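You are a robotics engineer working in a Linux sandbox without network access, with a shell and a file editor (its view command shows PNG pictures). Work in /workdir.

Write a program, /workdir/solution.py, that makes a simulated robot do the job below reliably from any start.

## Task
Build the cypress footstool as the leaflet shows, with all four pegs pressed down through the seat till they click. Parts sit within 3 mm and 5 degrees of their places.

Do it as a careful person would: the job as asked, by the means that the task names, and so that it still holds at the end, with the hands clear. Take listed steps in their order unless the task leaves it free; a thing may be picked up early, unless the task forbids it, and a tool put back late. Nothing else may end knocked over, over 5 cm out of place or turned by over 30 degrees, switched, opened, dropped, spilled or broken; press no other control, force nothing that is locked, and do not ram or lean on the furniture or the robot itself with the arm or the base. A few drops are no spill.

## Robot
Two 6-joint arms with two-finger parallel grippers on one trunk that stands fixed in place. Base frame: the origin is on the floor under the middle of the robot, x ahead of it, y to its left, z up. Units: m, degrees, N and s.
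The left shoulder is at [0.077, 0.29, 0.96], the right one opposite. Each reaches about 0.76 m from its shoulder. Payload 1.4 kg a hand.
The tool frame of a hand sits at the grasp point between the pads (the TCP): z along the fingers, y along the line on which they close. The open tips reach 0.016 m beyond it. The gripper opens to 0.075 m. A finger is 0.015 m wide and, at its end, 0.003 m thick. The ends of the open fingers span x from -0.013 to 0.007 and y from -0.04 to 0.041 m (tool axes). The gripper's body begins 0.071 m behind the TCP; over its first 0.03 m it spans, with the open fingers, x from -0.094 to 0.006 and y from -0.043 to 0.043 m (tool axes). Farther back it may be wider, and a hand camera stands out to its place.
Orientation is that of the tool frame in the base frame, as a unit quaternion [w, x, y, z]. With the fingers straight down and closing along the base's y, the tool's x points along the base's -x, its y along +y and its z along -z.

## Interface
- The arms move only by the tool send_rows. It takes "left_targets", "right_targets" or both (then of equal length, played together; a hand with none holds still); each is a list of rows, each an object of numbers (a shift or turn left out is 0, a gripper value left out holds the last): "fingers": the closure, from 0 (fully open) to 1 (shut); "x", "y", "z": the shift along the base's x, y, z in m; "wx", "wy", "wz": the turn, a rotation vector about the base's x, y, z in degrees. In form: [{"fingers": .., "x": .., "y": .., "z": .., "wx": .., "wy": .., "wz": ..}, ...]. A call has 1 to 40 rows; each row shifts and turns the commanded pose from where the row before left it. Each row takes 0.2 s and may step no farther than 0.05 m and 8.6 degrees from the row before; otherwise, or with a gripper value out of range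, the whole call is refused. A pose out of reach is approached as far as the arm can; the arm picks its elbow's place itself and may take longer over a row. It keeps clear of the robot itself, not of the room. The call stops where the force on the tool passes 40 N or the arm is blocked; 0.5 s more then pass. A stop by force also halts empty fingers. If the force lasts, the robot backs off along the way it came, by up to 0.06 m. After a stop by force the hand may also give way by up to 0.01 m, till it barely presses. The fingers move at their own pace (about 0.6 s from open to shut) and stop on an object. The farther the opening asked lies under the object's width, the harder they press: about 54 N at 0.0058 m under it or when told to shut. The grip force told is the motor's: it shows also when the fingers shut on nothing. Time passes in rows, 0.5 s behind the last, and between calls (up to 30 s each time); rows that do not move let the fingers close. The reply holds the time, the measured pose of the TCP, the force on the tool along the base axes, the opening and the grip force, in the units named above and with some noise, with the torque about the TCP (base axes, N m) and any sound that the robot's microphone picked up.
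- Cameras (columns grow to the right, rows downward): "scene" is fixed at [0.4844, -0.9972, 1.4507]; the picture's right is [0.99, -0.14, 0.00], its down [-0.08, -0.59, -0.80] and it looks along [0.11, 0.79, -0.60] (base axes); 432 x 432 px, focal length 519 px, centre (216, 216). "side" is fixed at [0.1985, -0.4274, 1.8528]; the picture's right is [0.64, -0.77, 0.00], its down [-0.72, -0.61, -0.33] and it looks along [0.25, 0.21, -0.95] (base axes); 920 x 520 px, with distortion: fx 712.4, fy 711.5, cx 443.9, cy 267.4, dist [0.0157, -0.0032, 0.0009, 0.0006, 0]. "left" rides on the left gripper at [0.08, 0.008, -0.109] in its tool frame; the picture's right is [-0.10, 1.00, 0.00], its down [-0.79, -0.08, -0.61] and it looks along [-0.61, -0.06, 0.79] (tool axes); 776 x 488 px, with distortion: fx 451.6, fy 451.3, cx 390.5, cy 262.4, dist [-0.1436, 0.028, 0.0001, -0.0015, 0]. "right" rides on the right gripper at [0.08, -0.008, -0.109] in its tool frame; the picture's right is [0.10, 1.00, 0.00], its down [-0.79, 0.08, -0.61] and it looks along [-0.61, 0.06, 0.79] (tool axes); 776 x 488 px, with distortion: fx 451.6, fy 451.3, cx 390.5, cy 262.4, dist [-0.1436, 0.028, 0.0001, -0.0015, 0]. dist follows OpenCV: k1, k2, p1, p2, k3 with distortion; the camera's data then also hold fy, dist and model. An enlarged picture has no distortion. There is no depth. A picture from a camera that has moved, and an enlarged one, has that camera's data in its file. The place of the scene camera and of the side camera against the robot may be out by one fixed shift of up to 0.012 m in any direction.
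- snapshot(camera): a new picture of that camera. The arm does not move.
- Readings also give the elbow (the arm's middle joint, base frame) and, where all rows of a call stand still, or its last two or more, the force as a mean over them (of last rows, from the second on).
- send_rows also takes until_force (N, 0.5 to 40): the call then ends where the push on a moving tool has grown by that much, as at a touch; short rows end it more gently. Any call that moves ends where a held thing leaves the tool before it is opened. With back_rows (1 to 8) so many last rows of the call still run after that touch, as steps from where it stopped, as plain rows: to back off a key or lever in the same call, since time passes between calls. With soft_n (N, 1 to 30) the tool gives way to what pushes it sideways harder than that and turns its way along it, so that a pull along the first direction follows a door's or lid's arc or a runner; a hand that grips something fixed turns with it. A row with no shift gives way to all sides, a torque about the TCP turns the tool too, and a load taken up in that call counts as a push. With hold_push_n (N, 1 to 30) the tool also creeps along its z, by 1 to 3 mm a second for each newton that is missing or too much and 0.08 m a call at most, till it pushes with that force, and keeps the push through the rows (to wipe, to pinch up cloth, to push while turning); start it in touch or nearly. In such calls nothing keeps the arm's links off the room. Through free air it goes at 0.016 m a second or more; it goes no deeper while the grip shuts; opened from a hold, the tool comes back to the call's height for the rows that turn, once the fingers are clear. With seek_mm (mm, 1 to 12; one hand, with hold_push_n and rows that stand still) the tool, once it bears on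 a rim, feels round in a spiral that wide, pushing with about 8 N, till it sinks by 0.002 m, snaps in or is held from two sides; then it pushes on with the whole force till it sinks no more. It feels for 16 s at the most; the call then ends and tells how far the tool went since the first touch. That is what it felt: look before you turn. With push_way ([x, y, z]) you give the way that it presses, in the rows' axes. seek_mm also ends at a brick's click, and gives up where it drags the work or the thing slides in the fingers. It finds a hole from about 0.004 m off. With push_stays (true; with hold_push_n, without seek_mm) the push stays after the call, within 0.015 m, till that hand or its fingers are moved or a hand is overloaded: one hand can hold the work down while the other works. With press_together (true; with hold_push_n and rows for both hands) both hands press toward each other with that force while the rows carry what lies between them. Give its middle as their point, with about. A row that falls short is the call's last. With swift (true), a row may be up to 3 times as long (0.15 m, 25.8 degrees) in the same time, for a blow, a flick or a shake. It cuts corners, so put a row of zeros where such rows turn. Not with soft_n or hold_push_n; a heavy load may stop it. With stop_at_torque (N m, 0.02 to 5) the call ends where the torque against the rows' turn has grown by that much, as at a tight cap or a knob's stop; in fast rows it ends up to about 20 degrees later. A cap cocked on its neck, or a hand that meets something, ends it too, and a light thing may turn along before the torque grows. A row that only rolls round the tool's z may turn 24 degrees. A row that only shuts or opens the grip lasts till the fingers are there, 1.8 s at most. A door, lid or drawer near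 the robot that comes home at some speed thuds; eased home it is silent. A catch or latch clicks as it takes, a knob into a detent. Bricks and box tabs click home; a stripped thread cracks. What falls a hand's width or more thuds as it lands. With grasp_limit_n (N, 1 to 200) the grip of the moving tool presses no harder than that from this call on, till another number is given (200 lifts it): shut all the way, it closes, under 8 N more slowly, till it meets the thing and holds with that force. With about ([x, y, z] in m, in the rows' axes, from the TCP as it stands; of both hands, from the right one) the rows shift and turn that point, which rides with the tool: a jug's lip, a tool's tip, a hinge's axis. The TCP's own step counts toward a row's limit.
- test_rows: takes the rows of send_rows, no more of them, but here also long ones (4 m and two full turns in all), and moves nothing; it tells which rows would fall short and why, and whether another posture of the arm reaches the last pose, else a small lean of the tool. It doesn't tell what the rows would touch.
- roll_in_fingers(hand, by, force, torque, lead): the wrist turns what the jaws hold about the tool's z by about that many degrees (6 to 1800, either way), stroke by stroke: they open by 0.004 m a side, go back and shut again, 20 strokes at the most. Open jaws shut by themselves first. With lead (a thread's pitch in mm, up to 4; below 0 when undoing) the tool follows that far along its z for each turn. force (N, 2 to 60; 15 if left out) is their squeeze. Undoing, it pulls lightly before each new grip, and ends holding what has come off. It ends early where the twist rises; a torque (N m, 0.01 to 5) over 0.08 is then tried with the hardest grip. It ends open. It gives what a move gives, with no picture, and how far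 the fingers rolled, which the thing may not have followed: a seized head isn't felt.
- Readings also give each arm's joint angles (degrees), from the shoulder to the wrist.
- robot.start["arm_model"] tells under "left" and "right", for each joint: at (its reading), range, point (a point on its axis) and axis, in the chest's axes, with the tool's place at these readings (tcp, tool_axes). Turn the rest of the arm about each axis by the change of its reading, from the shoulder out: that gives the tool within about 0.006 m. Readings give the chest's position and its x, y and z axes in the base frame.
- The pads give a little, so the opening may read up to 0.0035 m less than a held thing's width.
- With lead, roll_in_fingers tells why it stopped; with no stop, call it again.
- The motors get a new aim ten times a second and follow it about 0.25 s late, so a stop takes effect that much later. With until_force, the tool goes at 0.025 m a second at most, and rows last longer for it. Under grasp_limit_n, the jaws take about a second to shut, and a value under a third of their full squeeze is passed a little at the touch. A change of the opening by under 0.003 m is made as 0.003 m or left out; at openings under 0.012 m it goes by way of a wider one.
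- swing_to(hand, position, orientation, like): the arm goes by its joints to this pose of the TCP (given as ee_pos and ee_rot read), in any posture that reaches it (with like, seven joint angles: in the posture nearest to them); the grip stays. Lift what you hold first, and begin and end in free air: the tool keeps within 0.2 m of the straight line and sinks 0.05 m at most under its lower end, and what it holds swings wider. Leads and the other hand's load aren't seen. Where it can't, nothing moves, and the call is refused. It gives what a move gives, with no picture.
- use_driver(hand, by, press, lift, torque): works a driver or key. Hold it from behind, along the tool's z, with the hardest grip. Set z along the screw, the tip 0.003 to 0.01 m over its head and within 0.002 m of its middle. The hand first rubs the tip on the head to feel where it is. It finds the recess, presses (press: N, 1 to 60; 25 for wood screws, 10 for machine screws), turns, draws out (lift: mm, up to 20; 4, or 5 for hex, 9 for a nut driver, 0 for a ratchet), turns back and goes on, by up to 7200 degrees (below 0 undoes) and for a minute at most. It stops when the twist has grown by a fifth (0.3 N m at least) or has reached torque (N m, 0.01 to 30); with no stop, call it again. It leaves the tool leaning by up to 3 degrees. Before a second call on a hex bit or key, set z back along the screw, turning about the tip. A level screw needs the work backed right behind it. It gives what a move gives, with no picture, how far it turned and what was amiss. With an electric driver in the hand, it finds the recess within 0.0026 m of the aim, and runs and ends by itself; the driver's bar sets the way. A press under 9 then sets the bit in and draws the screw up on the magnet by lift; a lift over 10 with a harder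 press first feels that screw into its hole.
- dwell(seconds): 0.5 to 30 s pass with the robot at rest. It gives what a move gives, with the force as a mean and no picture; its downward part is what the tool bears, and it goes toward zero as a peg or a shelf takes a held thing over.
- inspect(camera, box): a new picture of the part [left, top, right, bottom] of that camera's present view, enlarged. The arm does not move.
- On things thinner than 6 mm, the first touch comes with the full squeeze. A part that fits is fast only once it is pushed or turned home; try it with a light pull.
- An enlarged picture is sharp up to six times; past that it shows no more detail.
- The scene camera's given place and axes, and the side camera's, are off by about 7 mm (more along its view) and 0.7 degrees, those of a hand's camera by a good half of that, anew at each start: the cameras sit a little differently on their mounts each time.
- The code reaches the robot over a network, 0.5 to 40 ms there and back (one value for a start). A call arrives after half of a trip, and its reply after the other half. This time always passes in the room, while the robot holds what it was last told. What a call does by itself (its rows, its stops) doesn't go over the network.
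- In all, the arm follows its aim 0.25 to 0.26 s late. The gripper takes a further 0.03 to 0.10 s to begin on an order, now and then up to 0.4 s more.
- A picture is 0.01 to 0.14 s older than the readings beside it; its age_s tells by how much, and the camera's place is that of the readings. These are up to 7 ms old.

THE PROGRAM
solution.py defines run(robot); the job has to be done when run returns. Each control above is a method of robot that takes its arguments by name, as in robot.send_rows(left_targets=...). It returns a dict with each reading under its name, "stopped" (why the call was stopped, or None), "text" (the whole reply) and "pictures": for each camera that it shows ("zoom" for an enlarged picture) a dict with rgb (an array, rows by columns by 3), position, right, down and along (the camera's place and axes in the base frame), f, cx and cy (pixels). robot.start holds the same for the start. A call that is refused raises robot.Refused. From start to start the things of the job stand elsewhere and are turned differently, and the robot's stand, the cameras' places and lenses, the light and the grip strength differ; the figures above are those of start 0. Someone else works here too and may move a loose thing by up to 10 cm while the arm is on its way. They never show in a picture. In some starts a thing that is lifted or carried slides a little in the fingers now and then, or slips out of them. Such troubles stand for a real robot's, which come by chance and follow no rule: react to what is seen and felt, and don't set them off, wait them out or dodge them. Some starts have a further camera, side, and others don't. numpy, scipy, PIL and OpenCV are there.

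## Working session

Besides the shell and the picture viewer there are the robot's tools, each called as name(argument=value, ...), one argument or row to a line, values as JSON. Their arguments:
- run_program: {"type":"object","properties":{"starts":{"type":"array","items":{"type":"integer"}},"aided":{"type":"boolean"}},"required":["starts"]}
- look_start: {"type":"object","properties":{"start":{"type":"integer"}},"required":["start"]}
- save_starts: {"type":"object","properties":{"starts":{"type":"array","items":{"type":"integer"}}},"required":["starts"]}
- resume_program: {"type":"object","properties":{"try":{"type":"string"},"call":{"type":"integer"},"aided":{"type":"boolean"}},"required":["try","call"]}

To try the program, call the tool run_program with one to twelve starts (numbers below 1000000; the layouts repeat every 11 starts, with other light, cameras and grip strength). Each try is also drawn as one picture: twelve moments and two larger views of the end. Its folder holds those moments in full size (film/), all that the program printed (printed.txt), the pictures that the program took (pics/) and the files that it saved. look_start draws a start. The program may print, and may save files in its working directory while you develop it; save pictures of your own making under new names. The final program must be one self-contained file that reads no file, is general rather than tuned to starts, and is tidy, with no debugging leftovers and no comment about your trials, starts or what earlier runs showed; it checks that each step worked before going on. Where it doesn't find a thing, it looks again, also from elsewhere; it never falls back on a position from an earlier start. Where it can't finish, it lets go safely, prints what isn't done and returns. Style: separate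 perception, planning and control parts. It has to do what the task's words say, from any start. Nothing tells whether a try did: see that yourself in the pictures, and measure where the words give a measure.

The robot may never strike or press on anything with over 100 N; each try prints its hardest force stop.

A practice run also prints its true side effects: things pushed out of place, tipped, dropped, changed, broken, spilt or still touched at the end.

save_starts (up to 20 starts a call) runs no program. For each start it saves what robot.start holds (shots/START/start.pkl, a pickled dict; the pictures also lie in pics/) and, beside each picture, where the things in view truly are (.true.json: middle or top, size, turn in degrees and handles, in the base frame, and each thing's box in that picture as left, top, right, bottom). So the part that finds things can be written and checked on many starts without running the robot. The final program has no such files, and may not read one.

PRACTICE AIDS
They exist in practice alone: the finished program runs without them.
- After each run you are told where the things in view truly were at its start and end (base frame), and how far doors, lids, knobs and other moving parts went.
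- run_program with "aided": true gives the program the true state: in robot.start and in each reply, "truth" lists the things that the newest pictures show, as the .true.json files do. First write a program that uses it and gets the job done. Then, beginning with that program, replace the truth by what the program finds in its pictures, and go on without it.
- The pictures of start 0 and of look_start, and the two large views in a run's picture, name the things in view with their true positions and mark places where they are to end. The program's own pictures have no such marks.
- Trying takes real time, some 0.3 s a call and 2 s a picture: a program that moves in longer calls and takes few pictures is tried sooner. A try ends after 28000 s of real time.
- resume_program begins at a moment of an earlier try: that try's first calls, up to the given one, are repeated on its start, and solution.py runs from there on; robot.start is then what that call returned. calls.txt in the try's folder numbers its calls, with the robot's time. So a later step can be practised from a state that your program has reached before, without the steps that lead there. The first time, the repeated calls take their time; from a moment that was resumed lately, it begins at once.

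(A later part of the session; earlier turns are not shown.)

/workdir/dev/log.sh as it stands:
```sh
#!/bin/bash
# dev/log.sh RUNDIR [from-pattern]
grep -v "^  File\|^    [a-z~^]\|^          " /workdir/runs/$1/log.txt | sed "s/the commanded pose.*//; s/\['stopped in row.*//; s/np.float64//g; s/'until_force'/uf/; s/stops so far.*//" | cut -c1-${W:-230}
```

```bash
cd /workdir; cat src/j_job.py src/i_skills.py
```

```text
# ======================================================================================
# The job.
# ======================================================================================

MOST_STEPS, MOST_TROUBLES = 70, 16
TABLE_POINTS = np.array([(x, y, TABLE) for x in (0.35, 0.5, 0.65) for y in (-0.4, -0.2, 0, 0.2, 0.4)])


class Stuck(Exception):
    """The job cannot be finished."""


class Job:
    def __init__(self, robot):
        self.robot = robot
        self.arms = [Arm(hand, robot.start) for hand in SIDES]
        self.eyes = Eyes(robot, self.arms)
        self.hands = Hands(robot, self.arms, self.eyes)
        self.planner = self.progress = None
        self.working = None  # the arm that is making a move
        self.unsettled = True  # whether the table must be surveyed before the next step
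        self.last_places = []  # where things were last known to be that have gone missing
        self.troubles = self.dead_ends = self.searches = 0

    def run(self):
        for _ in range(MOST_STEPS):
            try:
                if not self.step():
                    return
                self.dead_ends = 0
            except (Mishap, NoPlan) as trouble:
                self.note(trouble)

    def note(self, trouble):
        print(f"Looking again: {trouble}.")
        self.unsettled = True
        self.troubles += 1
        if isinstance(trouble, Dropped):
            self.last_places.append(trouble.body.middle)
            self.eyes.bodies.remove(trouble.body)
        elif isinstance(trouble, NoPlan):
            self.dead_ends += 1
            if self.progress and self.progress.stool is None and len(self.progress.built) < 3:
                self.progress = None
        elif self.working is not None:
            self.working.failures.append(self.working.joints)
        if self.troubles > MOST_TROUBLES or self.dead_ends > 2:
            raise Stuck(str(trouble))

    def step(self):
        """Makes the next move; False if none is left."""
        surveyed, self.working = self.unsettled, None
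        if self.unsettled:
            self.recover()
        self.review()
        progress = self.progress
        if len(progress.pressed) == len(HOLE_PLACES):
            return False
        number, peg = next(iter(progress.filling(self.eyes.all(PEG)).items()), (None, None))
        if peg and not progress.is_barred(number, peg):
            self.press(number, peg)
            return True
        progress.balked = None
        move = self.planner.jiggle(self.layout(), progress.stool) if peg else self.next_move()
        self.hands.make_way(move.arm, move.tools())
        if not surveyed:
            self.glance(self.hands.other(move.arm))
        self.working = move.arm
        {Move: self.transfer, Drag: self.hands.drag, Shove: self.hands.shove}[type(move)](move)
        return True

    def transfer(self, move):
        progress, arm, body = self.progress, move.arm, move.body
        self.hands.take(arm, body, move.grip)
        built = [progress.stool] if progress.stool else list(progress.built)
        if move.place is None or not built:
            self.hands.put_down(arm, move.goal)
        else:
            in_stool = inverse(progress.site) @ move.goal
            progress.attempts[body] = progress.attempts.get(body, 0) + 1
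            self.hands.fit_in(arm, lambda: progress.frame(body.shape) @ in_stool, built)

    def layout(self):
        return {body: body.pose for body in self.eyes.solids()}

    def review(self):
        """Works out how far the stool has come, choosing its place first if it has none."""
        eyes = self.eyes
        if self.progress is None or self.progress.is_void(eyes.bodies):
            parts = eyes.all(LEG), *eyes.all(RAIL), *eyes.all(SEAT), eyes.all(PEG)
            self.progress = Progress(*self.planner.choose_site(self.layout(), parts))
        progress = self.progress
        if STOOL not in eyes.kit:
            progress.review(eyes.bodies)
            if len(progress.built) < 4:
                return
            for body in progress.built:
                eyes.retire(body)
            eyes.kit[STOOL] = 1
            eyes.add(Body(STOOL, levelled(STOOL, body.pose @ inverse(SEAT_PLACE))), SURVEYED)
        progress.stool, = eyes.all(STOOL)
        progress.site = progress.frame(PEG)

    def next_move(self):
        progress = self.progress
        steps = progress.steps(self.eyes.bodies)
        if not steps:
            raise NoPlan("a peg is missing")
        for peg in self.eyes.all(PEG):
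            if on_end(peg.pose):
                peg.pose = self.planner.handiest_turn(self.layout(), peg)
        try:
            return next(self.planner.plan(self.layout(), progress.site, steps))
        except NoPlan:
            if len(progress.pressed) < 2:
                raise
            turned = inverse(progress.stool.pose) @ progress.site
            return self.planner.uncover(self.layout(), progress.stool, Step(steps[0].body, [turned @ place for place in steps[0].places]))

    def press(self, number, peg):
        progress = self.progress
        move = self.planner.plan_press(self.layout(), peg, progress.holes()[number])
        self.hands.make_way(move.arm, [pose(move.rotation, peg.middle)])
        self.working = move.arm
        if not self.hands.press(move, lambda: progress.holes()[number], progress.stool):
            progress.balked = number
            raise Mishap("a peg did not click")
        progress.pressed.add(number)
        self.eyes.retire(peg)

    def trusted(self):
        """The boards that the one on top of them vouches for."""
        built = list(self.progress.built) if self.progress else []
        return built[:2] if len(built) > 2 and built[2] in self.eyes.bodies else []

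    def glance(self, idle_arm):
        """Checks that nothing has been moved since the last step."""
        views = [self.eyes.view(camera) for camera in (self.eyes.fixed[0], self.eyes.on_hand[idle_arm])]
        for body in self.eyes.misplaced(views, self.trusted()):
            raise Mishap(f"the {NAMES[body.shape]} is not where it was")

    def recover(self):
        """Clears the hands away, finds where everything is, and puts back what a hand still holds."""
        for arm in self.arms:
            self.hands.withdraw(arm)
        self.survey()
        for arm in self.arms:
            if arm.load is not None:
                self.hands.put_down(arm, self.planner.way_back(self.layout(), arm))
        if set(self.eyes.missing()) - {BLOCK}:
            self.search()
        for shape in set(self.eyes.missing()) - {BLOCK, PEG}:
            raise NoPlan(f"the {NAMES[shape]} is not to be seen")
        self.planner = Planner(self.arms, self.eyes.table)
        self.unsettled = False

    def survey(self):
        eyes = self.eyes
        for arm in self.arms:
            if arm.load is None:
                self.rest(arm)
        views = [eyes.view(camera) for camera in eyes.fixed]
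        for camera in eyes.on_hand.values():
            picture = eyes.picture(camera)
            if eyes.table is None:
                camera.calibrate([picture, self.robot.start["pictures"][camera.name]])
            views.append(eyes.view(camera, picture))
        known = list(eyes.bodies)
        for body in known:
            eyes.unsure(body, SURVEYED)
        eyes.take_stock(views, self.trusted() + [arm.load for arm in self.arms])
        self.last_places += [body.middle for body in known if body not in eyes.bodies]

    def search(self):
        """Takes a hand's camera over the table, and down beside the stool, till nothing is missing."""
        eyes = self.eyes
        self.searches += 1
        targets = [(np.r_[place[:2], TABLE], False) for place in self.last_places[::-1][:2]]
        if self.searches <= 3:
            targets += [(point, False) for point in TABLE_POINTS if point[0] != 0.5]
            targets += [(stool.pose[:3, 3], True) for stool in eyes.all(STOOL)]
        for target, low in targets:
            for arm in sorted(self.arms, key=lambda arm: -SIDES[arm.hand] * target[1]):
                self.hands.park(self.hands.other(arm), target, [target], [target])
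                joints = choose_viewpoint(arm, target, self.hands.obstacles(arm), low)
                if joints is not None:
                    self.hands.travel(arm, joints)
                    eyes.take_stock([eyes.view(eyes.on_hand[arm])], eyes.bodies[:])
                    if not set(eyes.missing()) - {BLOCK}:
                        return
                    if not low:
                        break

    def leave(self):
        """Lets go of whatever is held, and takes the hands away."""
        for arm in self.arms:
            for action in (self.hands.set_free, self.hands.withdraw, self.rest):
                try:
                    action(arm)
                except Mishap as trouble:
                    print(f"While clearing away: {trouble}.")

    def rest(self, arm):
        self.hands.park(arm, np.array([0.47, SIDES[arm.hand] * 0.2, TABLE]), TABLE_POINTS + 0.02 * Z)

    def report(self):
        progress = self.progress
        boards = 0 if progress is None else 4 if progress.stool else len(progress.built)
        pegs = len(progress.pressed) if progress else 0
        undone = ["the first leg", "the second leg", "the rail", "the seat"][boards:] + [f"{4 - pegs} of the 4 pegs"] * (pegs < 4)
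        print("Not done: " + ", ".join(undone) + "." if undone else "The stool is built, and all four pegs have clicked home.")
# ======================================================================================
# Control, second part: what a hand does with a part.
# ======================================================================================

TOUCH = 8  # N
FIRST_SQUEEZE, FULL_SQUEEZE = 6, 200  # N; a hard grip would shoot away a peg that is caught by its bevel
ENTRY = {LEG: 0.0, RAIL: LEG_NOTCH_DEEP, SEAT: GROOVE_DEEP, PEG: PEG_STARTED}  # how far over its place a part can first touch
POISE = 0.004  # the gap under a part at the last look
DRAG_LAG = 0.015  # the seat stays this far behind the aim of the fingers that draw it
SHORTFALL = {RAIL: 0.004, SEAT: 0.0025, PEG: 0.005}  # a part that stops this far above its place has met something


def squared_to_pads(shape, in_hand, grip):
    """Where a part lies in the hand once the pads have shut on it."""
    if shape is PEG and grip.width == PEG_THICK:
        rotation = aligning(in_hand[:3, 2], in_hand[:3, 2] * [1, 0, 1])
    else:
        normal = in_hand[:3, :3] @ grip.tool[:3, 1] if shape is not PEG else in_hand[:3, 2]
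        rotation = aligning(normal, Y * np.sign(normal[1]))
    squared = pose(rotation) @ in_hand
    squared[1, 3] = inverse(grip.tool)[1, 3]
    return squared


def around(point, reach):
    return point + reach * np.vstack([np.eye(3), -np.eye(3)])


class Hands:
    def __init__(self, robot, arms, eyes):
        self.arms, self.eyes, self.mover = arms, eyes, Mover(robot)

    def other(self, arm):
        return self.arms[arm is self.arms[0]]

    def obstacles(self, arm, *without):
        bodies = [body for body in self.eyes.solids() if body is not arm.load and body not in without]
        return [(body.shape, body.pose) for body in bodies] + arm_obstacles(self.other(arm))

    def travel(self, arm, joints, opening=None):
        way = None
        if joint_room(joints) > -5:
            way = WayFinder(arm, joints, self.obstacles(arm), self.eyes.table, max(arm.opening, opening or 0)).search()
        if way is None:
            arm.failures.append(joints)
            raise Mishap(f"the {arm.hand} arm finds no free way")
        self.mover.follow(arm, way, opening)

    def park(self, arm, target, watched, busy=()):
        """Takes an arm to where it sees a target and hides none of the watched points from the fixed cameras."""
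        lines = [(camera.pose[:3, 3], point) for camera in self.eyes.fixed for point in watched]
        joints = choose_lookout(arm, target, lines, busy)
        if np.abs(joints - arm.joints).max() > 6:
            self.travel(arm, joints, FULL_OPENING)

    def make_way(self, arm, tools):
        """Parks the other arm clear of one that is to work at these poses, looking at the last of them."""
        places = np.array(tools)[:, :3, 3]
        self.park(self.other(arm), places[-1], places[-1:], arm_points(arm, np.nan_to_num(arm.solve(tools))))

    def unseen(self, arm, focus, close=None, watchers=2):
        """Looks for some bodies with a hand's own camera, and with others too if close gives points to enlarge."""
        views = [self.eyes.view(self.eyes.on_hand[arm])]
        if close is not None:
            views += self.eyes.close_views(arm, focus, close, watchers)
        return self.eyes.find_again(views, focus)

    def look(self, arm, focus, close=None, watchers=2):
        for body in self.unseen(arm, focus, close, watchers):
            raise Mishap(f"the {NAMES[body.shape]} is not where it was expected")

    def approach(self, arm, tool, opening=None):
        """Travels to a true pose, or over it by as much as the arm's height may be in doubt there."""
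        margin = 2.5 * arm.height_doubt(np.nan_to_num(arm.solve(tool))) - 0.008
        options = arm.solve([raised(tool, height) for height in np.linspace(max(margin, 0), 0, 4)])
        self.travel(arm, options[np.minimum(arm.room(options), LEAST_ROOM).argmax()], opening)

    def grasp(self, arm, body, grip):
        self.eyes.unsure(body, RELEASED)
        vantage = choose_vantage(arm, body, grip, self.obstacles(arm))
        if vantage is not None:
            self.approach(arm, vantage, grip.opening)
            self.look(arm, [body])
        self.approach(arm, grip.hover(body.pose), grip.opening)
        self.look(arm, [body], None if body.shape is PEG else body.corners, 1)
        self.mover.settle(arm, grip.hover(body.pose), 0.002)
        self.mover.settle(arm, raised(body.pose @ grip.tool, 0.005), 0.0015)
        self.look(arm, [body])
        where = body.pose
        if body.shape is PEG and not on_end(where):
            self.mover.settle(arm, raised(where @ grip.tool, 0.002), 0.0008)
            if self.mover.lower(arm, 0.008, TOUCH)["stopped"]:
                where = raised(where, np.clip(arm.tool.pose[2, 3] - (where @ grip.tool)[2, 3] + 0.0005, -0.004, 0.004))
        else:
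            self.mover.settle(arm, where @ grip.tool, 0.0008)
        self.mover.set_opening(arm, 0.0, grasp_limit_n=FIRST_SQUEEZE)
        self.mover.set_opening(arm, 0.0, grasp_limit_n=FULL_SQUEEZE)
        arm.grip = grip
        if abs(arm.opening - grip.width + 0.001) > 0.004:
            self.back_off(arm)
            raise Mishap(f"the fingers did not shut on the {NAMES[body.shape]}")
        arm.origin = body.pose
        arm.load, arm.in_hand = body, squared_to_pads(body.shape, inverse(arm.tool.pose) @ where, grip)

    def take(self, arm, body, grip):
        self.grasp(arm, body, grip)
        self.mover.settle(arm, raised(arm.tool.pose, 0.003 + (LIFT if body.floor == TABLE else RISE[body.shape])), 0.003)

    def steer(self, arm, touching, gap, within, tries=4):
        """Holds the load a gap over a pose at which it would touch. If it touches sooner, it hangs lower than it seemed to."""
        for _ in range(3):
            tool, corners = raised(touching, gap) @ inverse(arm.in_hand), carry(arm.in_hand, arm.load.shape.corners)
            if self.mover.settle(arm, tool, within, corners, tries):
                return
            arm.in_hand = inverse(arm.tool.pose) @ raised(arm.load.pose, min(touching[2, 3] - arm.load.pose[2, 3], -0.001))
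        raise Mishap(f"the {NAMES[arm.load.shape]} is caught on something")

    def line_up(self, arm, entry, focus, close):
        """Poises the load over the pose that entry gives, looking and correcting till it is seen there."""
        for _ in range(4):
            self.steer(arm, entry(), POISE, 0.001)
            self.eyes.unsure(arm.load, SURVEYED)
            self.look(arm, focus, close)
            if miss(arm.load.pose, raised(entry(), POISE), arm.load.shape.corners) < 0.002:
                return
        raise Mishap(f"the {NAMES[arm.load.shape]} could not be lined up")

    def set_down(self, arm, goal, beyond=0.004):
        """Lowers the load till it rests; gives the height that it then has over its goal."""
        drop = arm.load.pose[2, 3] - goal[2, 3]
        stopped = drop > 0.008 and self.mover.lower(arm, drop - 0.004, TOUCH, 0.002)["stopped"]
        if not stopped and arm.force[2] < TOUCH:
            self.mover.lower(arm, arm.load.pose[2, 3] - goal[2, 3] + beyond, TOUCH)
        return arm.load.pose[2, 3] - goal[2, 3]

    def back_off(self, arm):
        self.mover.set_opening(arm, arm.grip.opening)
        self.mover.settle(arm, arm.tool.pose @ shift(z=-arm.grip.back_off), 0.005)

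    def let_go(self, arm, goal):
        body, arm.load = arm.load, None
        body.floor = TABLE if on_table(body.shape, goal) else None
        if body.floor is not None:
            body.pose = levelled(body.shape, body.pose)
        self.eyes.unsure(body, RELEASED)
        self.back_off(arm)

    def set_free(self, arm):
        """Sets whatever a hand holds on what lies under it, and lets go."""
        if arm.load is not None:
            self.mover.lower(arm, arm.load.corners[:, 2].min() - TABLE + 0.005, TOUCH, 0.004)
            self.let_go(arm, arm.load.pose)

    def withdraw(self, arm):
        """Lifts an empty hand away from the table, where things may no longer be as they were known."""
        if arm.load is None:
            goal = choose_retreat(arm, self.obstacles(arm))
            if goal[2, 3] > arm.tool.pose[2, 3] + 0.01:
                self.mover.slide(arm, goal)

    def bring(self, arm, wanted):
        self.approach(arm, wanted @ inverse(arm.in_hand))
        self.eyes.unsure(arm.load, RELEASED)

    def put_down(self, arm, goal):
        body = arm.load
        self.bring(arm, raised(goal, LIFT))
        if not self.unseen(arm, [body], np.vstack([body.corners, carry(goal, body.shape.corners)]), 1):
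            self.steer(arm, goal, POISE, 0.0015)
        self.set_down(arm, goal, 0.01)
        self.let_go(arm, goal)
        self.look(arm, [body])

    def fit_in(self, arm, aim, built):
        """Puts the load into the stool, at the pose that aim gives."""
        body = arm.load
        self.bring(arm, raised(aim(), RISE[body.shape]))
        if body.shape is PEG:
            focus, close = [body, built[-1]], around(aim()[:3, 3], 0.055)
        else:
            focus = [body, *built[:2]]
            close = np.vstack([carry(aim(), body.shape.corners), *(part.corners for part in focus)])
        self.look(arm, focus, close)

        def entry():
            return raised(aim(), ENTRY[body.shape])

        for _ in range(3):
            self.line_up(arm, entry, focus, close)
            if body.shape is LEG:
                self.steer(arm, entry(), 0.001, 0.0006, 12)
                break
            self.steer(arm, entry(), POISE - 0.001, 0.0007, 10)
            if self.set_down(arm, aim(), 0.0 if body.shape is PEG else 0.004) < SHORTFALL[body.shape]:
                break
            self.mover.settle(arm, raised(arm.tool.pose, entry()[2, 3] + POISE - body.pose[2, 3]), 0.003)
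        else:
            raise Mishap(f"the {NAMES[body.shape]} does not go in")
        self.let_go(arm, aim())
        for part in built:
            self.eyes.unsure(part, SURVEYED)
        if body.shape is PEG:
            body.pose = raised(aim(), PEG_STARTED - PEG_LOOSE)
        elif body.shape is SEAT:
            body.floor = aim()[2, 3]
        self.look(arm, focus, close)

    def press(self, move, hole, stool):
        """Presses a peg home; tells whether it clicked."""
        arm, peg = move.arm, move.body
        rise = PEG_LONG - peg_depth(peg, hole())
        close = around(hole()[:3, 3], 0.055)

        def over_peg(height):
            return pose(move.rotation, carry(hole(), Z * (rise + height)) - move.rotation @ move.tip)

        self.approach(arm, over_peg(0.018), 0.0)
        self.look(arm, [stool])
        self.mover.settle(arm, over_peg(0.005), 0.001)
        self.look(arm, [stool])
        self.mover.settle(arm, over_peg(0.003), 0.0008)
        clicked = self.mover.push_down(arm, move.tip, rise + 0.014)
        self.mover.settle(arm, over_peg(0.018), 0.005)
        self.eyes.unsure(stool, RELEASED)
        if not clicked:
            self.eyes.unsure(peg, FRESH)
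            self.look(arm, [stool, peg], close)
        return clicked

    def shove(self, move):
        """Slides the stool over the table by its seat, which would come off the pegs if it were lifted."""
        arm, stool = move.arm, move.body
        riders = {peg: inverse(stool.pose) @ peg.pose for peg in self.eyes.all(PEG) if peg.floor != TABLE}
        self.grasp(arm, stool, move.grip)
        ends = [shift(*DRAG_LAG * unit((goal - start)[:3, 3])) @ goal for start, goal in zip([stool.pose, *move.goals], move.goals)]
        self.mover.slide(arm, raised(ends + move.goals[-1:], 0.002) @ inverse(arm.in_hand), 0.005, until_force=BLOCKED)
        self.mover.lower(arm, 0.005, TOUCH)
        self.let_go(arm, move.goals[-1])
        self.eyes.unsure(stool, FRESH)
        self.look(arm, [stool], stool.corners)
        for peg, place in riders.items():
            peg.pose = stool.pose @ place
            self.eyes.unsure(peg, FRESH)
            self.look(arm, [stool, peg], around(peg.middle, 0.055))

    def drag(self, move):
        arm, seat = move.arm, move.body
        self.eyes.unsure(seat, RELEASED)
        self.approach(arm, raised(seat.pose @ move.hook, 0.035), 0.0)
        self.look(arm, [seat])
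        self.mover.settle(arm, raised(seat.pose @ move.hook, 0.016), 0.0015)
        self.look(arm, [seat])
        self.mover.settle(arm, seat.pose @ move.hook, 0.0015)
        pull = seat.pose[:3, :3] @ move.pull
        self.mover.slide(arm, shift(*pull + DRAG_LAG * unit(pull)) @ arm.tool.pose, 0.008)
        self.mover.settle(arm, shift(*-0.005 * unit(pull)) @ arm.tool.pose, 0.003)
        self.mover.settle(arm, raised(arm.tool.pose, 0.035), 0.005)
        seat.pose = move.goal
        self.eyes.unsure(seat, FRESH)
        self.look(arm, [seat])
```

```bash
cd /workdir; W=200 dev/log.sh 028_start90 | awk '/ 2[0-9][0-9] /{f=1} f' | head -200 | sed -n '1,110p' | cut -c1-200
```

```text
 look 200 r 0.3s  tool r[0.9 0.1 -0.2] 0.3 s[3 3 3]
   201 282s r n1 cmd[-0.9 0.1 -3.3] 0.6d got[0.6 -0.3 -3.2] F[-0 -0 1] w32.5 g0    
   202 282s r n1 cmd[-0.9 0.3 -0.1] 0.2d got[-1.6 0.9 -1.0] F[0 -0 0] w32.5 g0    
   203 284s r n8 cmd[-0.1 -0.0 -7.9] 0.0d got[0.3 0.2 -0.7] F[-0 -0 2] w32.5 g0 {uf: 8} STOP in row 5 (right hand): touch  
   204 286s r n1 cmd[0.0 0.0 0.0] 0.0d got[1.4 -1.1 0.4] F[0 -0 0] w10.7 g20 {'grasp_limit_n': 6}   
   205 287s r n1 cmd[0.0 0.0 0.0] 0.0d got[-0.3 0.5 -0.3] F[0 0 1] w10.4 g54 {'grasp_limit_n': 200}   
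   206 288s r n2 cmd[0.2 0.0 24.8] 0.0d got[-1.1 0.4 22.4] F[-0 0 -1] w10.4 g52    
fit_in right   
   207 297s r n40 cmd[7.3 124.8 194.0] 128.3d got[7.1 124.5 195.8] F[2 1 0] w10.4 g53    
   208 298s r n3 cmd[-37.0 6.5 -19.3] 8.0d got[-35.3 7.1 -19.9] F[1 0 -0] w10.4 g53    
 look 210 rl 1.1s P* 0.96/28 d[2.1 0.7 -2.4] 0.7 S 0.95/443 tool l[-1.3 -0.2 -0.3] 0.3 s[1 1 1] r[2.0 0.1 -0.4] 0.4 s[3 4 5]
   211 301s r n2 cmd[-4.6 -0.1 -15.4] 1.1d got[-5.9 0.1 -13.8] F[-0 -0 0] w10.4 g53 {uf: 20.0}   
   212 302s r n1 cmd[0.8 -0.1 -1.0] 0.3d got[0.3 -0.3 -1.2] F[-0 -0 0] w10.4 g53    
   213 302s r n1 cmd[0.7 0.1 -0.3] 0.1d got[1.1 -0.5 -0.5] F[-0 -0 -1] w10.4 g53    
 look 215 rl 1.1s P* 1.00/30 d[0.2 0.3 -0.1] 1.5 S 0.94/435 tool r[-0.1 0.8 0.1] 0.2 s[2 2 2]
   216 304s r n1 cmd[0.4 -0.1 -0.9] 1.6d got[0.4 0.6 -1.0] F[1 1 0] w10.4 g53    
   217 306s r n5 cmd[-0.1 -0.0 -9.9] 0.0d got[-0.6 0.1 -9.1] F[1 -1 0] w10.4 g53 {uf: 8}   
   218 307s r n5 cmd[-0.0 -0.0 -4.8] 0.0d got[0.5 -0.3 -5.2] F[-2 -1 -1] w10.4 g52 {uf: 8}   
let_go right  
   219 308s r n1 cmd[0.0 0.0 0.0] 0.0d got[-0.2 0.0 -0.2] F[0 -1 0] w32.4 g0    
   220 310s r n4 cmd[0.6 -33.1 35.1] 0.3d got[1.4 -33.3 34.5] F[2 1 -0] w32.4 g0    
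 look 223 ril 0.9s P 0.90/50 d[-0.2 0.8 -2.3] 0.9 S 0.95/704 d[-0.2 0.2 0.1] 0.1 tool r[-0.2 1.9 -0.4] 0.2 s[2 3 3]
== step at call 223 310s 21:37:22
= site [498.3 -23.4 740.1] y90.1 t0.1 built 4 leg[0.3 -0.0 -0.0] y0.2 t0.1 leg[1.2 0.4 -0.1] y0.3 t0.1 rail[0.9 0.4 1.5] y0.3 t0.2 seat[0.1 0.3 0.0] y-0.0 t0.0 {1: 24.8}  
park left    
   224 313s l n3 cmd[1.7 -1.6 -0.2] 4.7d got[1.8 -1.9 -0.8] F[-1 0 -2] w74.7 g0    
press   stool [498.3 -23.4 740.1] y90.1 t0.1 
   225 317s r n17 cmd[-4.8 36.5 -8.9] 96.1d got[-5.6 36.9 -8.0] F[-1 -0 0] w0.0 g41    
 look 226 r 0.4s S 0.80/275 d[-0.6 0.2 -0.1] 0.1 tool r[-0.1 1.7 -0.3] 0.3 s[3 4 5]
   227 318s r n2 cmd[1.1 0.5 -17.5] 1.1d got[1.5 -1.0 -18.2] F[1 1 2] w0.0 g41 {uf: 20.0}   
   228 319s r n1 cmd[-0.2 1.1 0.4] 0.1d got[-0.2 0.5 0.0] F[-1 -0 1] w0.0 g41    
   229 320s r n1 cmd[-0.1 0.8 0.4] 0.1d got[0.1 1.5 0.4] F[-1 -1 -1] w0.0 g41    
 look 230 r 0.5s S 0.78/272 tool
   231 321s r n1 cmd[-0.3 -0.2 -1.8] 0.3d got[0.3 0.6 -1.2] F[-1 -1 1] w0.0 g41    
   232 322s r n1 cmd[-0.4 -0.4 -0.3] 0.2d got[0.5 0.3 -0.4] F[0 0 3] w0.0 g41    
   233 323s r n1 cmd[-0.7 -0.6 -0.1] 0.2d got[-1.2 -0.4 -0.1] F[1 0 2] w0.0 g41    
   234 324s r n4 cmd[-1.6 -0.5 -3.4] 0.7d got[-0.2 0.4 -1.8] F[-1 -0 5] w0.0 g41    
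   235 326s r n5 cmd[-1.5 -0.5 -4.9] 0.6d got[-0.7 -1.3 -5.0] F[2 0 5] w0.0 g41    
   236 327s r n5 cmd[-0.3 -0.1 -5.4] 0.1d got[0.7 0.1 -2.2] F[1 0 8] w0.0 g41    
   237 329s r n5 cmd[-1.2 -0.4 -4.3] 0.4d got[-0.1 0.6 -1.9] F[0 -0 13] w0.0 g41    
   238 330s r n5 cmd[-1.8 -0.5 -5.0] 0.7d got[-0.1 -0.3 -5.1] F[1 0 12] w0.0 g41   heard: snap ['heard']
   239 332s r n5 cmd[0.1 0.0 -4.6] 0.1d got[0.3 -0.4 -1.3] F[0 -1 18] w0.0 g41    
   240 334s r n7 cmd[6.1 2.1 10.3] 2.3d got[0.5 0.6 2.3] F[0 -1 5] w0.0 g41    
   241 334s r n2 cmd[-0.2 0.0 29.9] 0.3d got[-2.1 -0.3 27.1] F[0 -0 -1] w0.0 g41    
== step at call 241 334s 21:38:12
= site [497.6 -23.1 740.0] y90.2 t0.0 built 4  {1} 
park right    
   242 338s r n13 cmd[-219.6 -179.3 120.0] 70.6d got[-216.9 -180.6 120.3] F[-0 -0 -0] w75.0 g0    
 look 244 ir 0.8s B 0.96/97 P 1.00/10 P 0.92/10 P 0.95/10 S 0.89/419 tool
take left peg [531.8 140.8 746.0] y78.4 t90.0  
   245 342s l n12 cmd[293.2 -152.7 -196.6] 35.2d got[291.8 -153.0 -196.0] F[-3 2 0] w32.1 g0    
 look 246 l 0.4s P 0.92/39 d[-0.5 -0.2 0.0] 0.2 tool l[0.8 -0.8 0.9] 0.3 s[4 5 5]
   247 345s l n9 cmd[-12.6 34.9 -67.8] 29.4d got[-10.7 35.6 -66.8] F[-0 1 -1] w32.1 g0    
 look 248 l 0.4s  tool l[-0.5 -1.4 0.3] 0.3 s[4 4 5]
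   249 346s l n1 cmd[-0.4 0.5 -5.0] 0.7d got[-1.4 0.4 -5.5] F[-1 -0 1] w32.1 g0    
   250 348s l n3 cmd[13.5 -32.5 -27.8] 0.3d got[12.4 -32.0 -27.3] F[0 0 -0] w32.1 g0 {uf: 20.0}   
 look 251 l 0.3s  tool l[0.1 1.9 0.4] 0.5 s[3 3 3]
   252 350s l n1 cmd[0.9 -2.8 -3.8] 0.4d got[1.3 -2.6 -3.7] F[-1 1 0] w32.1 g0    
   253 351s l n9 cmd[0.0 -0.0 -8.0] 0.0d got[-0.3 -1.2 -1.8] F[0 1 2] w32.0 g0 {uf: 8} STOP in row 5 (left hand): touch  
   254 354s l n1 cmd[0.0 0.0 0.0] 0.0d got[0.3 0.4 -0.2] F[0 1 1] w0.0 g10 {'grasp_limit_n': 6}   
   255 354s l n1 cmd[0.0 0.0 0.0] 0.0d got[0.0 0.0 0.0] F[-0 1 1] w0.0 g9 {'grasp_limit_n': 200}   
   256 355s l n1 cmd[0.0 0.0 0.0] 0.0d got[2.8 0.3 0.7] F[-1 0 0] w32.0 g0    
   257 356s l n4 cmd[-12.9 32.6 33.3] 0.3d got[-14.6 31.6 31.4] F[1 0 0] w32.0 g0    
!! TROUBLE at 257 the fingers did not shut on the peg < transfer take grasp
== step at call 257 356s 21:39:01
withdraw left 
   258 359s l n11 cmd[-0.5 0.0 160.1] 0.0d got[0.1 0.8 159.6] F[-1 -1 -0] w32.0 g0    
withdraw right 
survey 
park left   
   259 362s l n11 cmd[-243.0 295.4 45.5] 27.9d got[-242.9 295.3 47.6] F[1 1 1] w75.0 g0    
park right   
   260 364s r n6 cmd[15.7 -77.7 -57.8] 28.0d got[13.8 -76.9 -58.0] F[0 0 -0] w75.0 g0    
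 look 264 iclr 1.5s B 0.93/179 P 0.94/29 P 0.00/25 P 0.99/42 S 0.90/623 tool l[2.0 -0.7 -0.5] 0.6 s[3 3 3] r[0.2 -0.1 1.0] 0.2 s[3 2 3]
 look 264 iclr 1.3s B 0.93/179 P 0.94/29 P 0.99/42 S 0.90/598 P 0.64/22 tool
= site [498.0 -22.9 740.0] y90.1 t0.0 built 4  {1} 
park right    
   265 370s r n6 cmd[-16.2 78.5 57.5] 27.4d got[-13.9 77.4 57.2] F[-0 0 -0] w75.0 g0    
take left peg [522.6 -44.9 896.0] y86.3 t90.0  
   266 374s l n16 cmd[250.1 -478.2 -49.0] 42.5d got[249.5 -477.6 -48.9] F[-3 0 -1] w32.4 g0    
 look 267 l 0.4s  tool l[-0.1 0.5 -1.4] 0.7 s[4 4 6]
   268 375s l n1 cmd[-0.0 -2.9 -4.8] 1.6d got[0.0 -2.5 -5.1] F[0 -0 0] w32.4 g0    
   269 378s l n4 cmd[-0.0 -35.1 -28.2] 0.6d got[0.5 -36.3 -26.8] F[-1 0 0] w32.4 g0 {uf: 20.0}   
   270 378s l n1 cmd[-0.3 0.8 -1.0] 0.3d got[-0.5 0.9 -3.4] F[4 -2 1] w32.4 g0    
 look 271 l 0.3s  tool l[0.3 1.1 -2.6] 0.3 s[3 3 4]
   272 380s l n1 cmd[-0.4 -0.7 1.2] 0.3d got[-0.6 -0.4 1.8] F[-2 1 -1] w32.4 g0    
   273 382s l n9 cmd[0.1 -0.0 -8.0] 0.0d got[0.4 -1.8 -4.2] F[0 -1 5] w32.4 g0 {uf: 8}   
   274 384s l n1 cmd[0.0 0.0 0.0] 0.0d got[1.4 2.0 -4.1] F[1 0 0] w0.0 g5 {'grasp_limit_n': 6}   
   275 385s l n1 cmd[0.0 0.0 0.0] 0.0d got[0.0 0.0 0.0] F[1 -0 0] w0.0 g5 {'grasp_limit_n': 200}   
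   276 391s l n1 cmd[0.0 0.0 0.0] 0.0d got[2.4 -0.1 0.3] F[2 -1 0] w18.5 g0    
   277 392s l n4 cmd[-0.7 34.9 33.3] 0.3d got[-5.0 36.2 27.1] F[3 -2 -3] w18.5 g0    
   278 393s l n1 cmd[2.6 -0.7 3.3] 0.8d got[2.5 -0.4 3.4] F[-3 0 -3] w18.5 g0    
!! TROUBLE at 278 the fingers did not shut on the peg < transfer take grasp
== step at call 278 393s 21:40:11
withdraw left 
   279 395s l n10 cmd[-0.3 0.1 40.0] 0.0d got[0.6 0.2 41.3] F[-2 1 -3] w18.5 g0    
withdraw right 
survey 
park left   
   280 401s l n22 cmd[-251.0 479.7 17.4] 43.6d got[-251.8 480.3 19.3] F[-0 0 -4] w18.5 g0    
park right   
   281 403s r n6 cmd[15.7 -78.3 -57.1] 27.3d got[13.4 -76.7 -56.1] F[0 -1 -0] w75.0 g0    
 look 285 iclr 4.5s B 0.48/188 P 0.37/29 P 0.54/42 S 0.28/473 P 0.29/22 tool r[3.4 -1.6 4.2] 1.6 s[3 3 3]
 look 285 iclr 1.5s B 0.48/187 P 0.99/42 P 0.68/29 d[-13.1 -2.4 -0.0] 0.1 tool r[-3.6 2.7 -3.2] 1.6 s[2 2 2]
search 
park left    
   286 422s l n4 cmd[-19.5 -91.7 -2.8] 10.1d got[-18.4 -90.6 -3.3] F[1 1 -2] w18.6 g0    
   287 426s r n12 cmd[170.9 264.3 -58.8] 19.3d got[171.1 264.2 -60.6] F[-1 -1 0] w75.0 g0    
 look 288 r 0.2s  tool r[-0.7 3.1 -0.7] 0.3 s[3 4 4]
 look 288 r 0.1s P 0.71/29 d[0.2 -0.4 0.4] 0.8 tool
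```

```bash
cd /workdir; cat src/f_world.py; cat dev/off.py
```

```text
# ======================================================================================
# Perception, third part: keeping track of where everything is.
# ======================================================================================

KIT = {SEAT: 1, LEG: 2, BLOCK: 1, RAIL: 1, PEG: 4}
FALLEN = {LEG: [pose(turn(Y, 90)), pose(turn(X, 90))], RAIL: [pose(turn(X, 90))]}
PERCHED = {SEAT: [shift(z=LEG_HIGH - GROOVE_DEEP / 2)],  # how a board may have landed on the legs
           RAIL: [RAIL_PLACE, shift(z=LEG_HIGH - LEG_NOTCH_DEEP), shift(z=LEG_HIGH), levelled(RAIL, *FALLEN[RAIL], LEG_HIGH)]}
FRESH, RELEASED, SURVEYED, SETTLED = 0.008, 0.003, 0.0015, 0.0004  # how far off a body's place may be
MOVED = 0.02  # a body that fits only this far from its place has been moved, perhaps between two pictures
SEEN = 0.55  # the support from which a body counts as seen


@dataclass
class Support:
    """For each view of a body, the share of its edge samples that lie on the picture's edges, and their number."""

    shares: np.ndarray
    counts: np.ndarray

    @property
    def share(self):
        return self.shares @ self.counts / self.counts.sum()

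    @property
    def is_firm(self):
        """Whether the views bear the body out together, and none of them clearly speaks against it."""
        return min(self.share, (self.shares + 0.25 + 10 / self.counts).min()) >= SEEN


class Camera:
    """A camera that rides on an arm, or stands fixed if arm is None."""

    def __init__(self, name, picture, arm=None):
        self.name, self.arm = name, arm
        self.size = np.array(picture["rgb"].shape[1::-1])
        self.f, self.centre = picture["f"], np.array([picture["cx"], picture["cy"]])
        self.bulge = picture["dist"][:2] if picture.get("dist") is not None else (0, 0)
        if arm is None:
            self.frame, self.mount, self.doubt = Frame(camera_pose(picture)), np.eye(4), spread(0.008, 0.6)
        else:
            self.frame, self.mount = arm.tool, inverse(arm.reading) @ camera_pose(picture)

    @property
    def pose(self):
        return self.frame.pose @ self.mount

    def calibrate(self, pictures):
        """Finds where a hand's camera truly sits, from its view of the open fingers."""
        mount, fingers = Frame(self.mount), Body(Fingers(self.arm.opening), np.eye(4))
        views = [View(picture, mount) for picture in pictures]
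        fit = Fit(views, [Tie(mount, self.mount, spread(0.003, 0.3))])
        for view in views:
            fit.align(view, [fingers])
        if fit.support()[0] > SEEN:
            self.mount = mount.pose

    def box_around(self, points):
        """The part of the picture that holds these points; None if most of them lie outside it."""
        local = carry(inverse(self.pose), points)
        flat = local[:, :2] / np.maximum(local[:, 2:], 1e-3)
        square = np.minimum((flat ** 2).sum(1, keepdims=True), 2)
        pixels = flat * (1 + self.bulge[0] * square + self.bulge[1] * square ** 2) * self.f + self.centre
        if ((pixels > 0) & (pixels < self.size)).all(1).mean() < 0.5:
            return None
        low, high = pixels.min(0).clip(0), np.minimum(pixels.max(0), self.size)
        half = self.size / 2 * np.clip(((high - low + 12) / self.size).max(), 1 / 6, 1)
        middle = ((low + high) / 2).clip(half, self.size - half)
        return np.rint(np.r_[middle - half, middle + half]).astype(int).tolist()

    def blank(self, box):
        """An empty picture with about the geometry that this part of the view will have, once enlarged."""
        scale = self.size[0] / (box[2] - box[0])
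        cx, cy = (self.centre - box[:2]) * scale
        return {"rgb": np.zeros((*self.size[::-1], 3), np.uint8), "f": self.f * scale, "cx": cx, "cy": cy}


class Eyes:
    """Takes pictures, and fits the bodies, the tools and the cameras to them."""

    def __init__(self, robot, arms):
        self.robot, self.arms = robot, arms
        pictures = robot.start["pictures"]
        self.fixed = [Camera(name, pictures[name]) for name in ("side", "scene") if name in pictures]
        self.on_hand = {arm: Camera(arm.hand, pictures[arm.hand], arm) for arm in arms}
        self.kit, self.bodies, self.doubts = dict(KIT), [], {}
        self.weeded = []  # bodies that were no longer seen at their poses
        self.table = self.leaflet = None

    def all(self, shape):
        return [body for body in self.bodies if body.shape is shape]

    def solids(self):
        return self.bodies + [self.leaflet] * (self.leaflet is not None)

    def add(self, body, metres):
        self.bodies.append(body)
        self.doubts[body] = metres

    def retire(self, body):
        """Stops looking for a body, which has become a part of another."""
        self.bodies.remove(body)
        self.kit[body.shape] -= 1

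    def unsure(self, body, metres):
        self.doubts[body] = max(self.doubts[body], metres)

    def picture(self, camera):
        return self.robot.snapshot(camera=camera.name)["pictures"][camera.name]

    def view(self, camera, picture=None):
        view = View(picture or self.picture(camera), camera.frame, camera.mount)
        view.camera = camera
        for arm in self.arms:
            *links, tool = arm.links()
            lumps = finger_lumps(arm.opening) + palm_lumps(arm.opening)
            view.palms.append(carry(tool, (-0.045, 0, -0.06)))
            margin = 0.0015
            if arm is not camera.arm:
                margin += 2 * math.sqrt(np.trace(arm.tool_doubt()[:3, :3]) / 3)
                lumps += MOTOR_LUMPS + CAMERA_LUMPS
                for link, corners in ARM_LUMPS.items():
                    view.cover(carry(links[link], corners.reshape(-1, 3)), 0.014)
            for corners in lumps:
                view.cover(carry(tool, corners.reshape(-1, 3)), min(margin, 0.012))
        return view

    def close_views(self, arm, bodies, points, count):
        """Enlarged views of some points, from the cameras off this arm that show the most of these bodies."""
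        options = []
        for camera in [*self.on_hand.values(), *self.fixed]:
            if camera.arm is not arm and (box := camera.box_around(points)):
                trial = self.view(camera, camera.blank(box))
                fewest = min(len(s.points) if (s := sight(trial, body, self.solids())) else 0 for body in bodies)
                sharpness = min(trial.f / norm(camera.pose[:3, 3] - points.mean(0)), 3000)
                options += [(math.sqrt(fewest) * sharpness, camera, box)] * (fewest > 0)
        return [self.view(camera, self.robot.inspect(camera=camera.name, box=box)["pictures"]["zoom"])
                for _, camera, box in sorted(options, key=lambda option: -option[0])[:count]]

    def _body_tie(self, body):
        metres = self.doubts[body]
        for arm in self.arms:
            if arm.load is body:
                return Tie(body, arm.in_hand, spread((metres, 0.0003, metres), (0.7, 1000 * metres, 0.7), arm.tool.pose), arm.tool)
        degrees = metres * 50 / body.shape.radius
        if body.floor is None:
            return Tie(body, body.pose, spread(metres, min(degrees, 3.0)))
        tilt = 0.3 if body.shape is PEG else 0.05
        return Tie(body, levelled(body.shape, body.pose, body.floor), spread((metres, metres, 0.0001), (tilt, tilt, degrees)))

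    def track(self, views, focus=()):
        """Fits all that these views show; gives, for each such body, how well they bear it out."""
        loads = [arm.load for arm in self.arms if arm.load is not None]
        arms = [arm for arm in self.arms if arm.load is not None or any(view.camera.arm is arm for view in views)]
        cameras = [camera for camera in self.fixed if any(view.camera is camera for view in views)]
        bodies = [body for body in self.bodies if body in loads or any(sight(view, body) for view in views)]
        before = {body: body.pose for body in bodies}
        ties = [Tie(arm.tool, arm.tool.pose, arm.tool_doubt()) for arm in arms] + [self._body_tie(body) for body in bodies]
        ties += [Tie(camera.frame, camera.frame.pose, camera.doubt + (not loads) * spread(0.0003, 0.02)) for camera in cameras]
        fit = Fit(views, ties, self.solids())
        tallies = {}
        for view in views:
            for body, (share, expected) in self._align(fit, view, bodies, loads, focus).items():
                if expected > 0:
                    tallies.setdefault(body, []).append((share, expected))
        for arm in arms:
            if arm.load is not None:
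                arm.in_hand = inverse(arm.tool.pose) @ arm.load.pose
            arm.learn(arm.tool.pose, fit.doubt(arm.tool))
        for camera in cameras:
            camera.doubt = fit.doubt(camera.frame)
        for body in set(bodies) - set(loads):
            if fit.chosen(None, [body]):
                self.doubts[body] = np.clip(0.5 * self.doubts[body], SETTLED, SURVEYED)
            else:
                body.pose = before[body]
        return {body: Support(*np.transpose(tally)) for body, tally in tallies.items()}

    def find_again(self, views, focus):
        """Tracks, and starts afresh with a wider range if some of the focus fit badly; gives the ones that still do."""
        frames = [*self.bodies, *(camera.frame for camera in self.fixed), *(arm.tool for arm in self.arms)]
        before = [(thing, dict(vars(thing))) for thing in [*frames, *self.fixed, *self.arms]]
        places = {body: body.middle for body in focus if all(body is not arm.load for arm in self.arms)}
        unseen = []
        for order in (views, views[:1] + views[:0:-1]):
            supports = self.track(order, focus)
            unseen = [body for body in focus if (not supports[body].is_firm if body in supports else body in unseen)
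                      or norm(body.middle - places.get(body, body.middle)) > MOVED]
            if not unseen:
                break
            for thing, state in before:
                vars(thing).update(state)
            for body in unseen:
                self.unsure(body, FRESH)
        return unseen

    @staticmethod
    def _align(fit, view, bodies, loads, focus):
        """Lays the bodies on one view, and keeps in the fit those that it bears out."""
        resting = [body for body in bodies if body not in loads]
        own_load = view.camera.arm is not None and view.camera.arm.load is not None
        supports = {}
        for group in (loads, resting) if own_load else (resting, loads):
            if not group:
                continue
            fit.align(view, group)
            for body in group:
                if body in focus and len(group) > 1 and fit.support([view], [body])[0] < 0.7:
                    fit.align(view, [body])
                share, expected = fit.support([view], [body])
                ends_share, ends_expected = fit.support([view], [body], ends_only=True)
                supports[body] = min(share, ends_share + 0.15 + 1 / max(ends_expected, 1)), expected
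            poor = [body for body in group if supports[body][0] < 0.45 and fit.chosen([view], [body])]
            if poor:
                fit.drop([view], poor)
                fit.step()
                fit.step()
        return supports

    def misplaced(self, views, trusted=()):
        """The bodies that are not where the views should show them."""
        loose = [body for body in self.bodies if body not in trusted]
        supports = self.track(views, loose) if self.bodies else {}
        return [body for body in loose if body in supports and supports[body].share < 0.45 and supports[body].counts.sum() > 8]

    def missing(self):
        return [shape for shape, count in self.kit.items() for _ in range(count - len(self.all(shape)))]

    def take_stock(self, views, trusted=()):
        """Checks the known bodies against some views, and searches these for the others."""
        self._weed(views, trusted)
        boards = [shape for shape in self.kit if shape is not PEG]
        for shapes, guess in ((boards, self._standing), ([PEG], self._standing), (boards + [PEG], self._standing),
                              (FALLEN, self._fallen), ([SEAT], self._perched), ([RAIL], self._perched)):
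            count = len(self.bodies)
            for k, view in enumerate(views):
                wanted = [shape for shape in shapes if shape in self.missing()]
                untried = self.table is None and PEG not in shapes
                if wanted and self.bodies and untried:
                    self.track([view])
                for shape in wanted:
                    self._adopt(guess(shape, view), view, views[:k + 1] if untried else views)
            if len(self.bodies) > count:
                self._recall(self.bodies[-1])
                self._weed(views, trusted)
        if self.table is None and self.bodies:
            self.track(views)
            self.table = find_table(views, self.bodies)
            self.leaflet = find_leaflet(views, self.table)

    def _weed(self, views, trusted):
        poses = {body: body.pose for body in self.bodies}
        for body in self.misplaced(views, trusted):
            body.pose = poses[body]
            self.bodies.remove(body)
            self.weeded.append(body)

    def _recall(self, found):
        """Takes back the boards that seemed gone only because a seat had landed over them."""
        for body in self.weeded[::-1] if found.shape is SEAT and found.floor is None else []:
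            if body.shape in set(self.missing()) - {PEG} and norm((body.middle - found.middle)[:2]) < SEAT.radius:
                self.weeded.remove(body)
                self.bodies.append(body)

    def _resting(self, shape, view, rests, floor):
        return [Body(shape, guess, floor) for rest in rests for guess in top_face_guesses(view, shape, rest, self.kit[shape] + 2)]

    def _fallen(self, shape, view):
        return self._resting(shape, view, [levelled(shape, rest, 0.0) for rest in FALLEN[shape]], TABLE)

    def _perched(self, shape, view):
        legs = [body for body in self.bodies + self.weeded if body.shape is LEG and body.pose[2, 2] > 0.99]
        return [body for body in self._resting(shape, view, PERCHED[shape], None)
                if any(norm((body.middle - leg.middle)[:2]) < shape.radius for leg in legs)]

    def _standing(self, shape, view):
        """Bodies of one shape that a view may show: boards the right way up on the table, or pegs on it or on the seat."""
        if shape is not PEG:
            return self._resting(shape, view, [np.eye(4)], TABLE)
        guesses = [Body(PEG, guess) for guess in peg_guesses(view, TABLE)]
        for top in self.all(SEAT) + self.all(STOOL):
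            floor = top.corners[:, 2].max()
            guesses += [Body(PEG, guess, floor) for guess in peg_guesses(view, floor)
                        if (np.abs(carry(inverse(top.pose), guess[:3, 3])[:2]) < top.shape.high[:2]).all()]
        return guesses + [Body(PEG, standing_peg(stool.pose @ hole, PEG_LOOSE), None) for stool in self.all(STOOL) for hole in HOLE_PLACES]

    def _adopt(self, guesses, view, witnesses):
        """Takes on those guesses that the witnesses bear out, as far as bodies are missing."""
        found = []
        for body in guesses:
            if not self._is_taken(body, view):
                slack = (0.004, 0.5) if len(witnesses) == 1 or body.floor is None else (0.001, 0.2)
                sideways = 0.001 if body.floor is None and body.shape is PEG else 0.005
                doubt = spread((sideways, sideways, slack[0]), (slack[1], slack[1], 0.3 / body.shape.radius))
                fit = Fit(witnesses, [Tie(body, body.pose, doubt)], self.solids())
                share, expected = fit.refine([view], [body], (4, 3)).refine(witnesses, [body], (4, 2.5)).support()
                found.append(((share - 0.5) * math.sqrt(expected), body))
        for score, body in sorted(found, key=lambda entry: -entry[0]):
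            if score > (0.4 if body.shape is PEG else 0.8) and body.shape in self.missing() and not self._is_taken(body, view):
                self.add(body, SURVEYED if body.floor is None else FRESH)

    def _is_taken(self, body, view):
        """Whether a body would stand partly inside one that is known, or is a known peg seen in another way."""
        eye = view.pose[:3, 3]
        if body.shape is PEG and any(norm(np.cross(unit(body.middle - eye), peg.middle - eye)) < 0.007 for peg in self.all(PEG)):
            return True
        inner = body.shape.middle + (body.shape.corners - body.shape.middle) * np.linspace(0, 0.7, 5)[:, None, None]
        points = carry(body.pose, inner.reshape(-1, 3))
        for other in self.all(PEG) if body.floor is None else self.solids():
            local = carry(inverse(other.pose), points)[:, None]
            boxes = other.shape.boxes if body.shape is PEG else np.array([(other.shape.low, other.shape.high)])
            if ((local > boxes[:, 0]) & (local < boxes[:, 1])).all(2).any():
                return True
        return False
"""Offline access to a run's checkpoints and pictures."""
from lib import *
def run(robot): pass
exec(compile(open('/workdir/dev/debug.py').read(),'debug.py','exec'),globals())
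if not os.environ.get("SAY"): say=lambda *a: None
def pic(d,call):
    files=sorted((f for f in glob.glob(f'{d}/pics/*.json') if 'true' not in f and not f.split('/')[-1].startswith('000')),key=lambda f:int(f.split('/')[-1].split('_')[0]))
    calls=[int(l.split()[0]) for l in open(d+'/calls.txt') if l.split()[-1] in('snapshot','inspect')]
    f=files[calls.index(call)-len(calls)]; p=json.load(open(f)); p['rgb']=cv2.imread(f[:-5]+'.png')[:,:,::-1].copy(); p['call']=call; return p
def rundir(s): 
    a,b=s.split(':'); return '/workdir/runs/%03d_start%s'%(int(a),b)
def looks(d): return sorted(int(f.split('look')[-1][:-4]) for f in glob.glob(d+'/ck/look*.pkl'))
def load_look(d,call):
    job,(vs,focus,more,kw)=load_state(f'{d}/ck/look{call}.pkl',None); Dbg.job=job; Dbg.call=call
    return job,[job.eyes.view(c,pic(d,k)) for c,k in vs],focus,more,kw
def drawn(view,bodies,width=None):
    im=view.rgb.copy(); im[view.usable==0]=(im[view.usable==0]*0.6+np.array([0,0,50])).astype(np.uint8)
    for b in bodies:
        s=sight(view,b,bodies)
        if s is None: continue
        find_edges(s,3*max(1,s.coarseness/1.2)); e=s.errors()
        for p,r,ee in zip(s.pixels,s.rising,e):
            col=(0,0,255) if r==0 else (0,220,0) if abs(ee)<s.coarseness else (255,0,0)
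            cv2.circle(im,tuple(np.rint(p*16).astype(int).tolist()),30,col,-1,cv2.LINE_AA,4)
    return im if width is None else cv2.resize(im,None,fx=width/im.shape[1],fy=width/im.shape[1],interpolation=cv2.INTER_AREA)
if __name__=='__main__':
    d=rundir(sys.argv[1]); ims=[]; labels=[]
    for c in sys.argv[2:]:
        job,views,focus,more,kw=load_look(d,int(c)); job.eyes.track(views,focus,*more,**kw)
        for v in views:
            im=drawn(v,job.eyes.bodies); k=min(int(os.environ.get('W',640))/im.shape[1],int(os.environ.get('W',640))*0.63/im.shape[0])
            ims.append(cv2.resize(im,None,fx=k,fy=k,interpolation=cv2.INTER_AREA)); labels.append('%s %s'%(v.call,v.camera.name))
    mosaic(ims,int(os.environ.get('C',2)),'/workdir/view/m1.png',labels)
```

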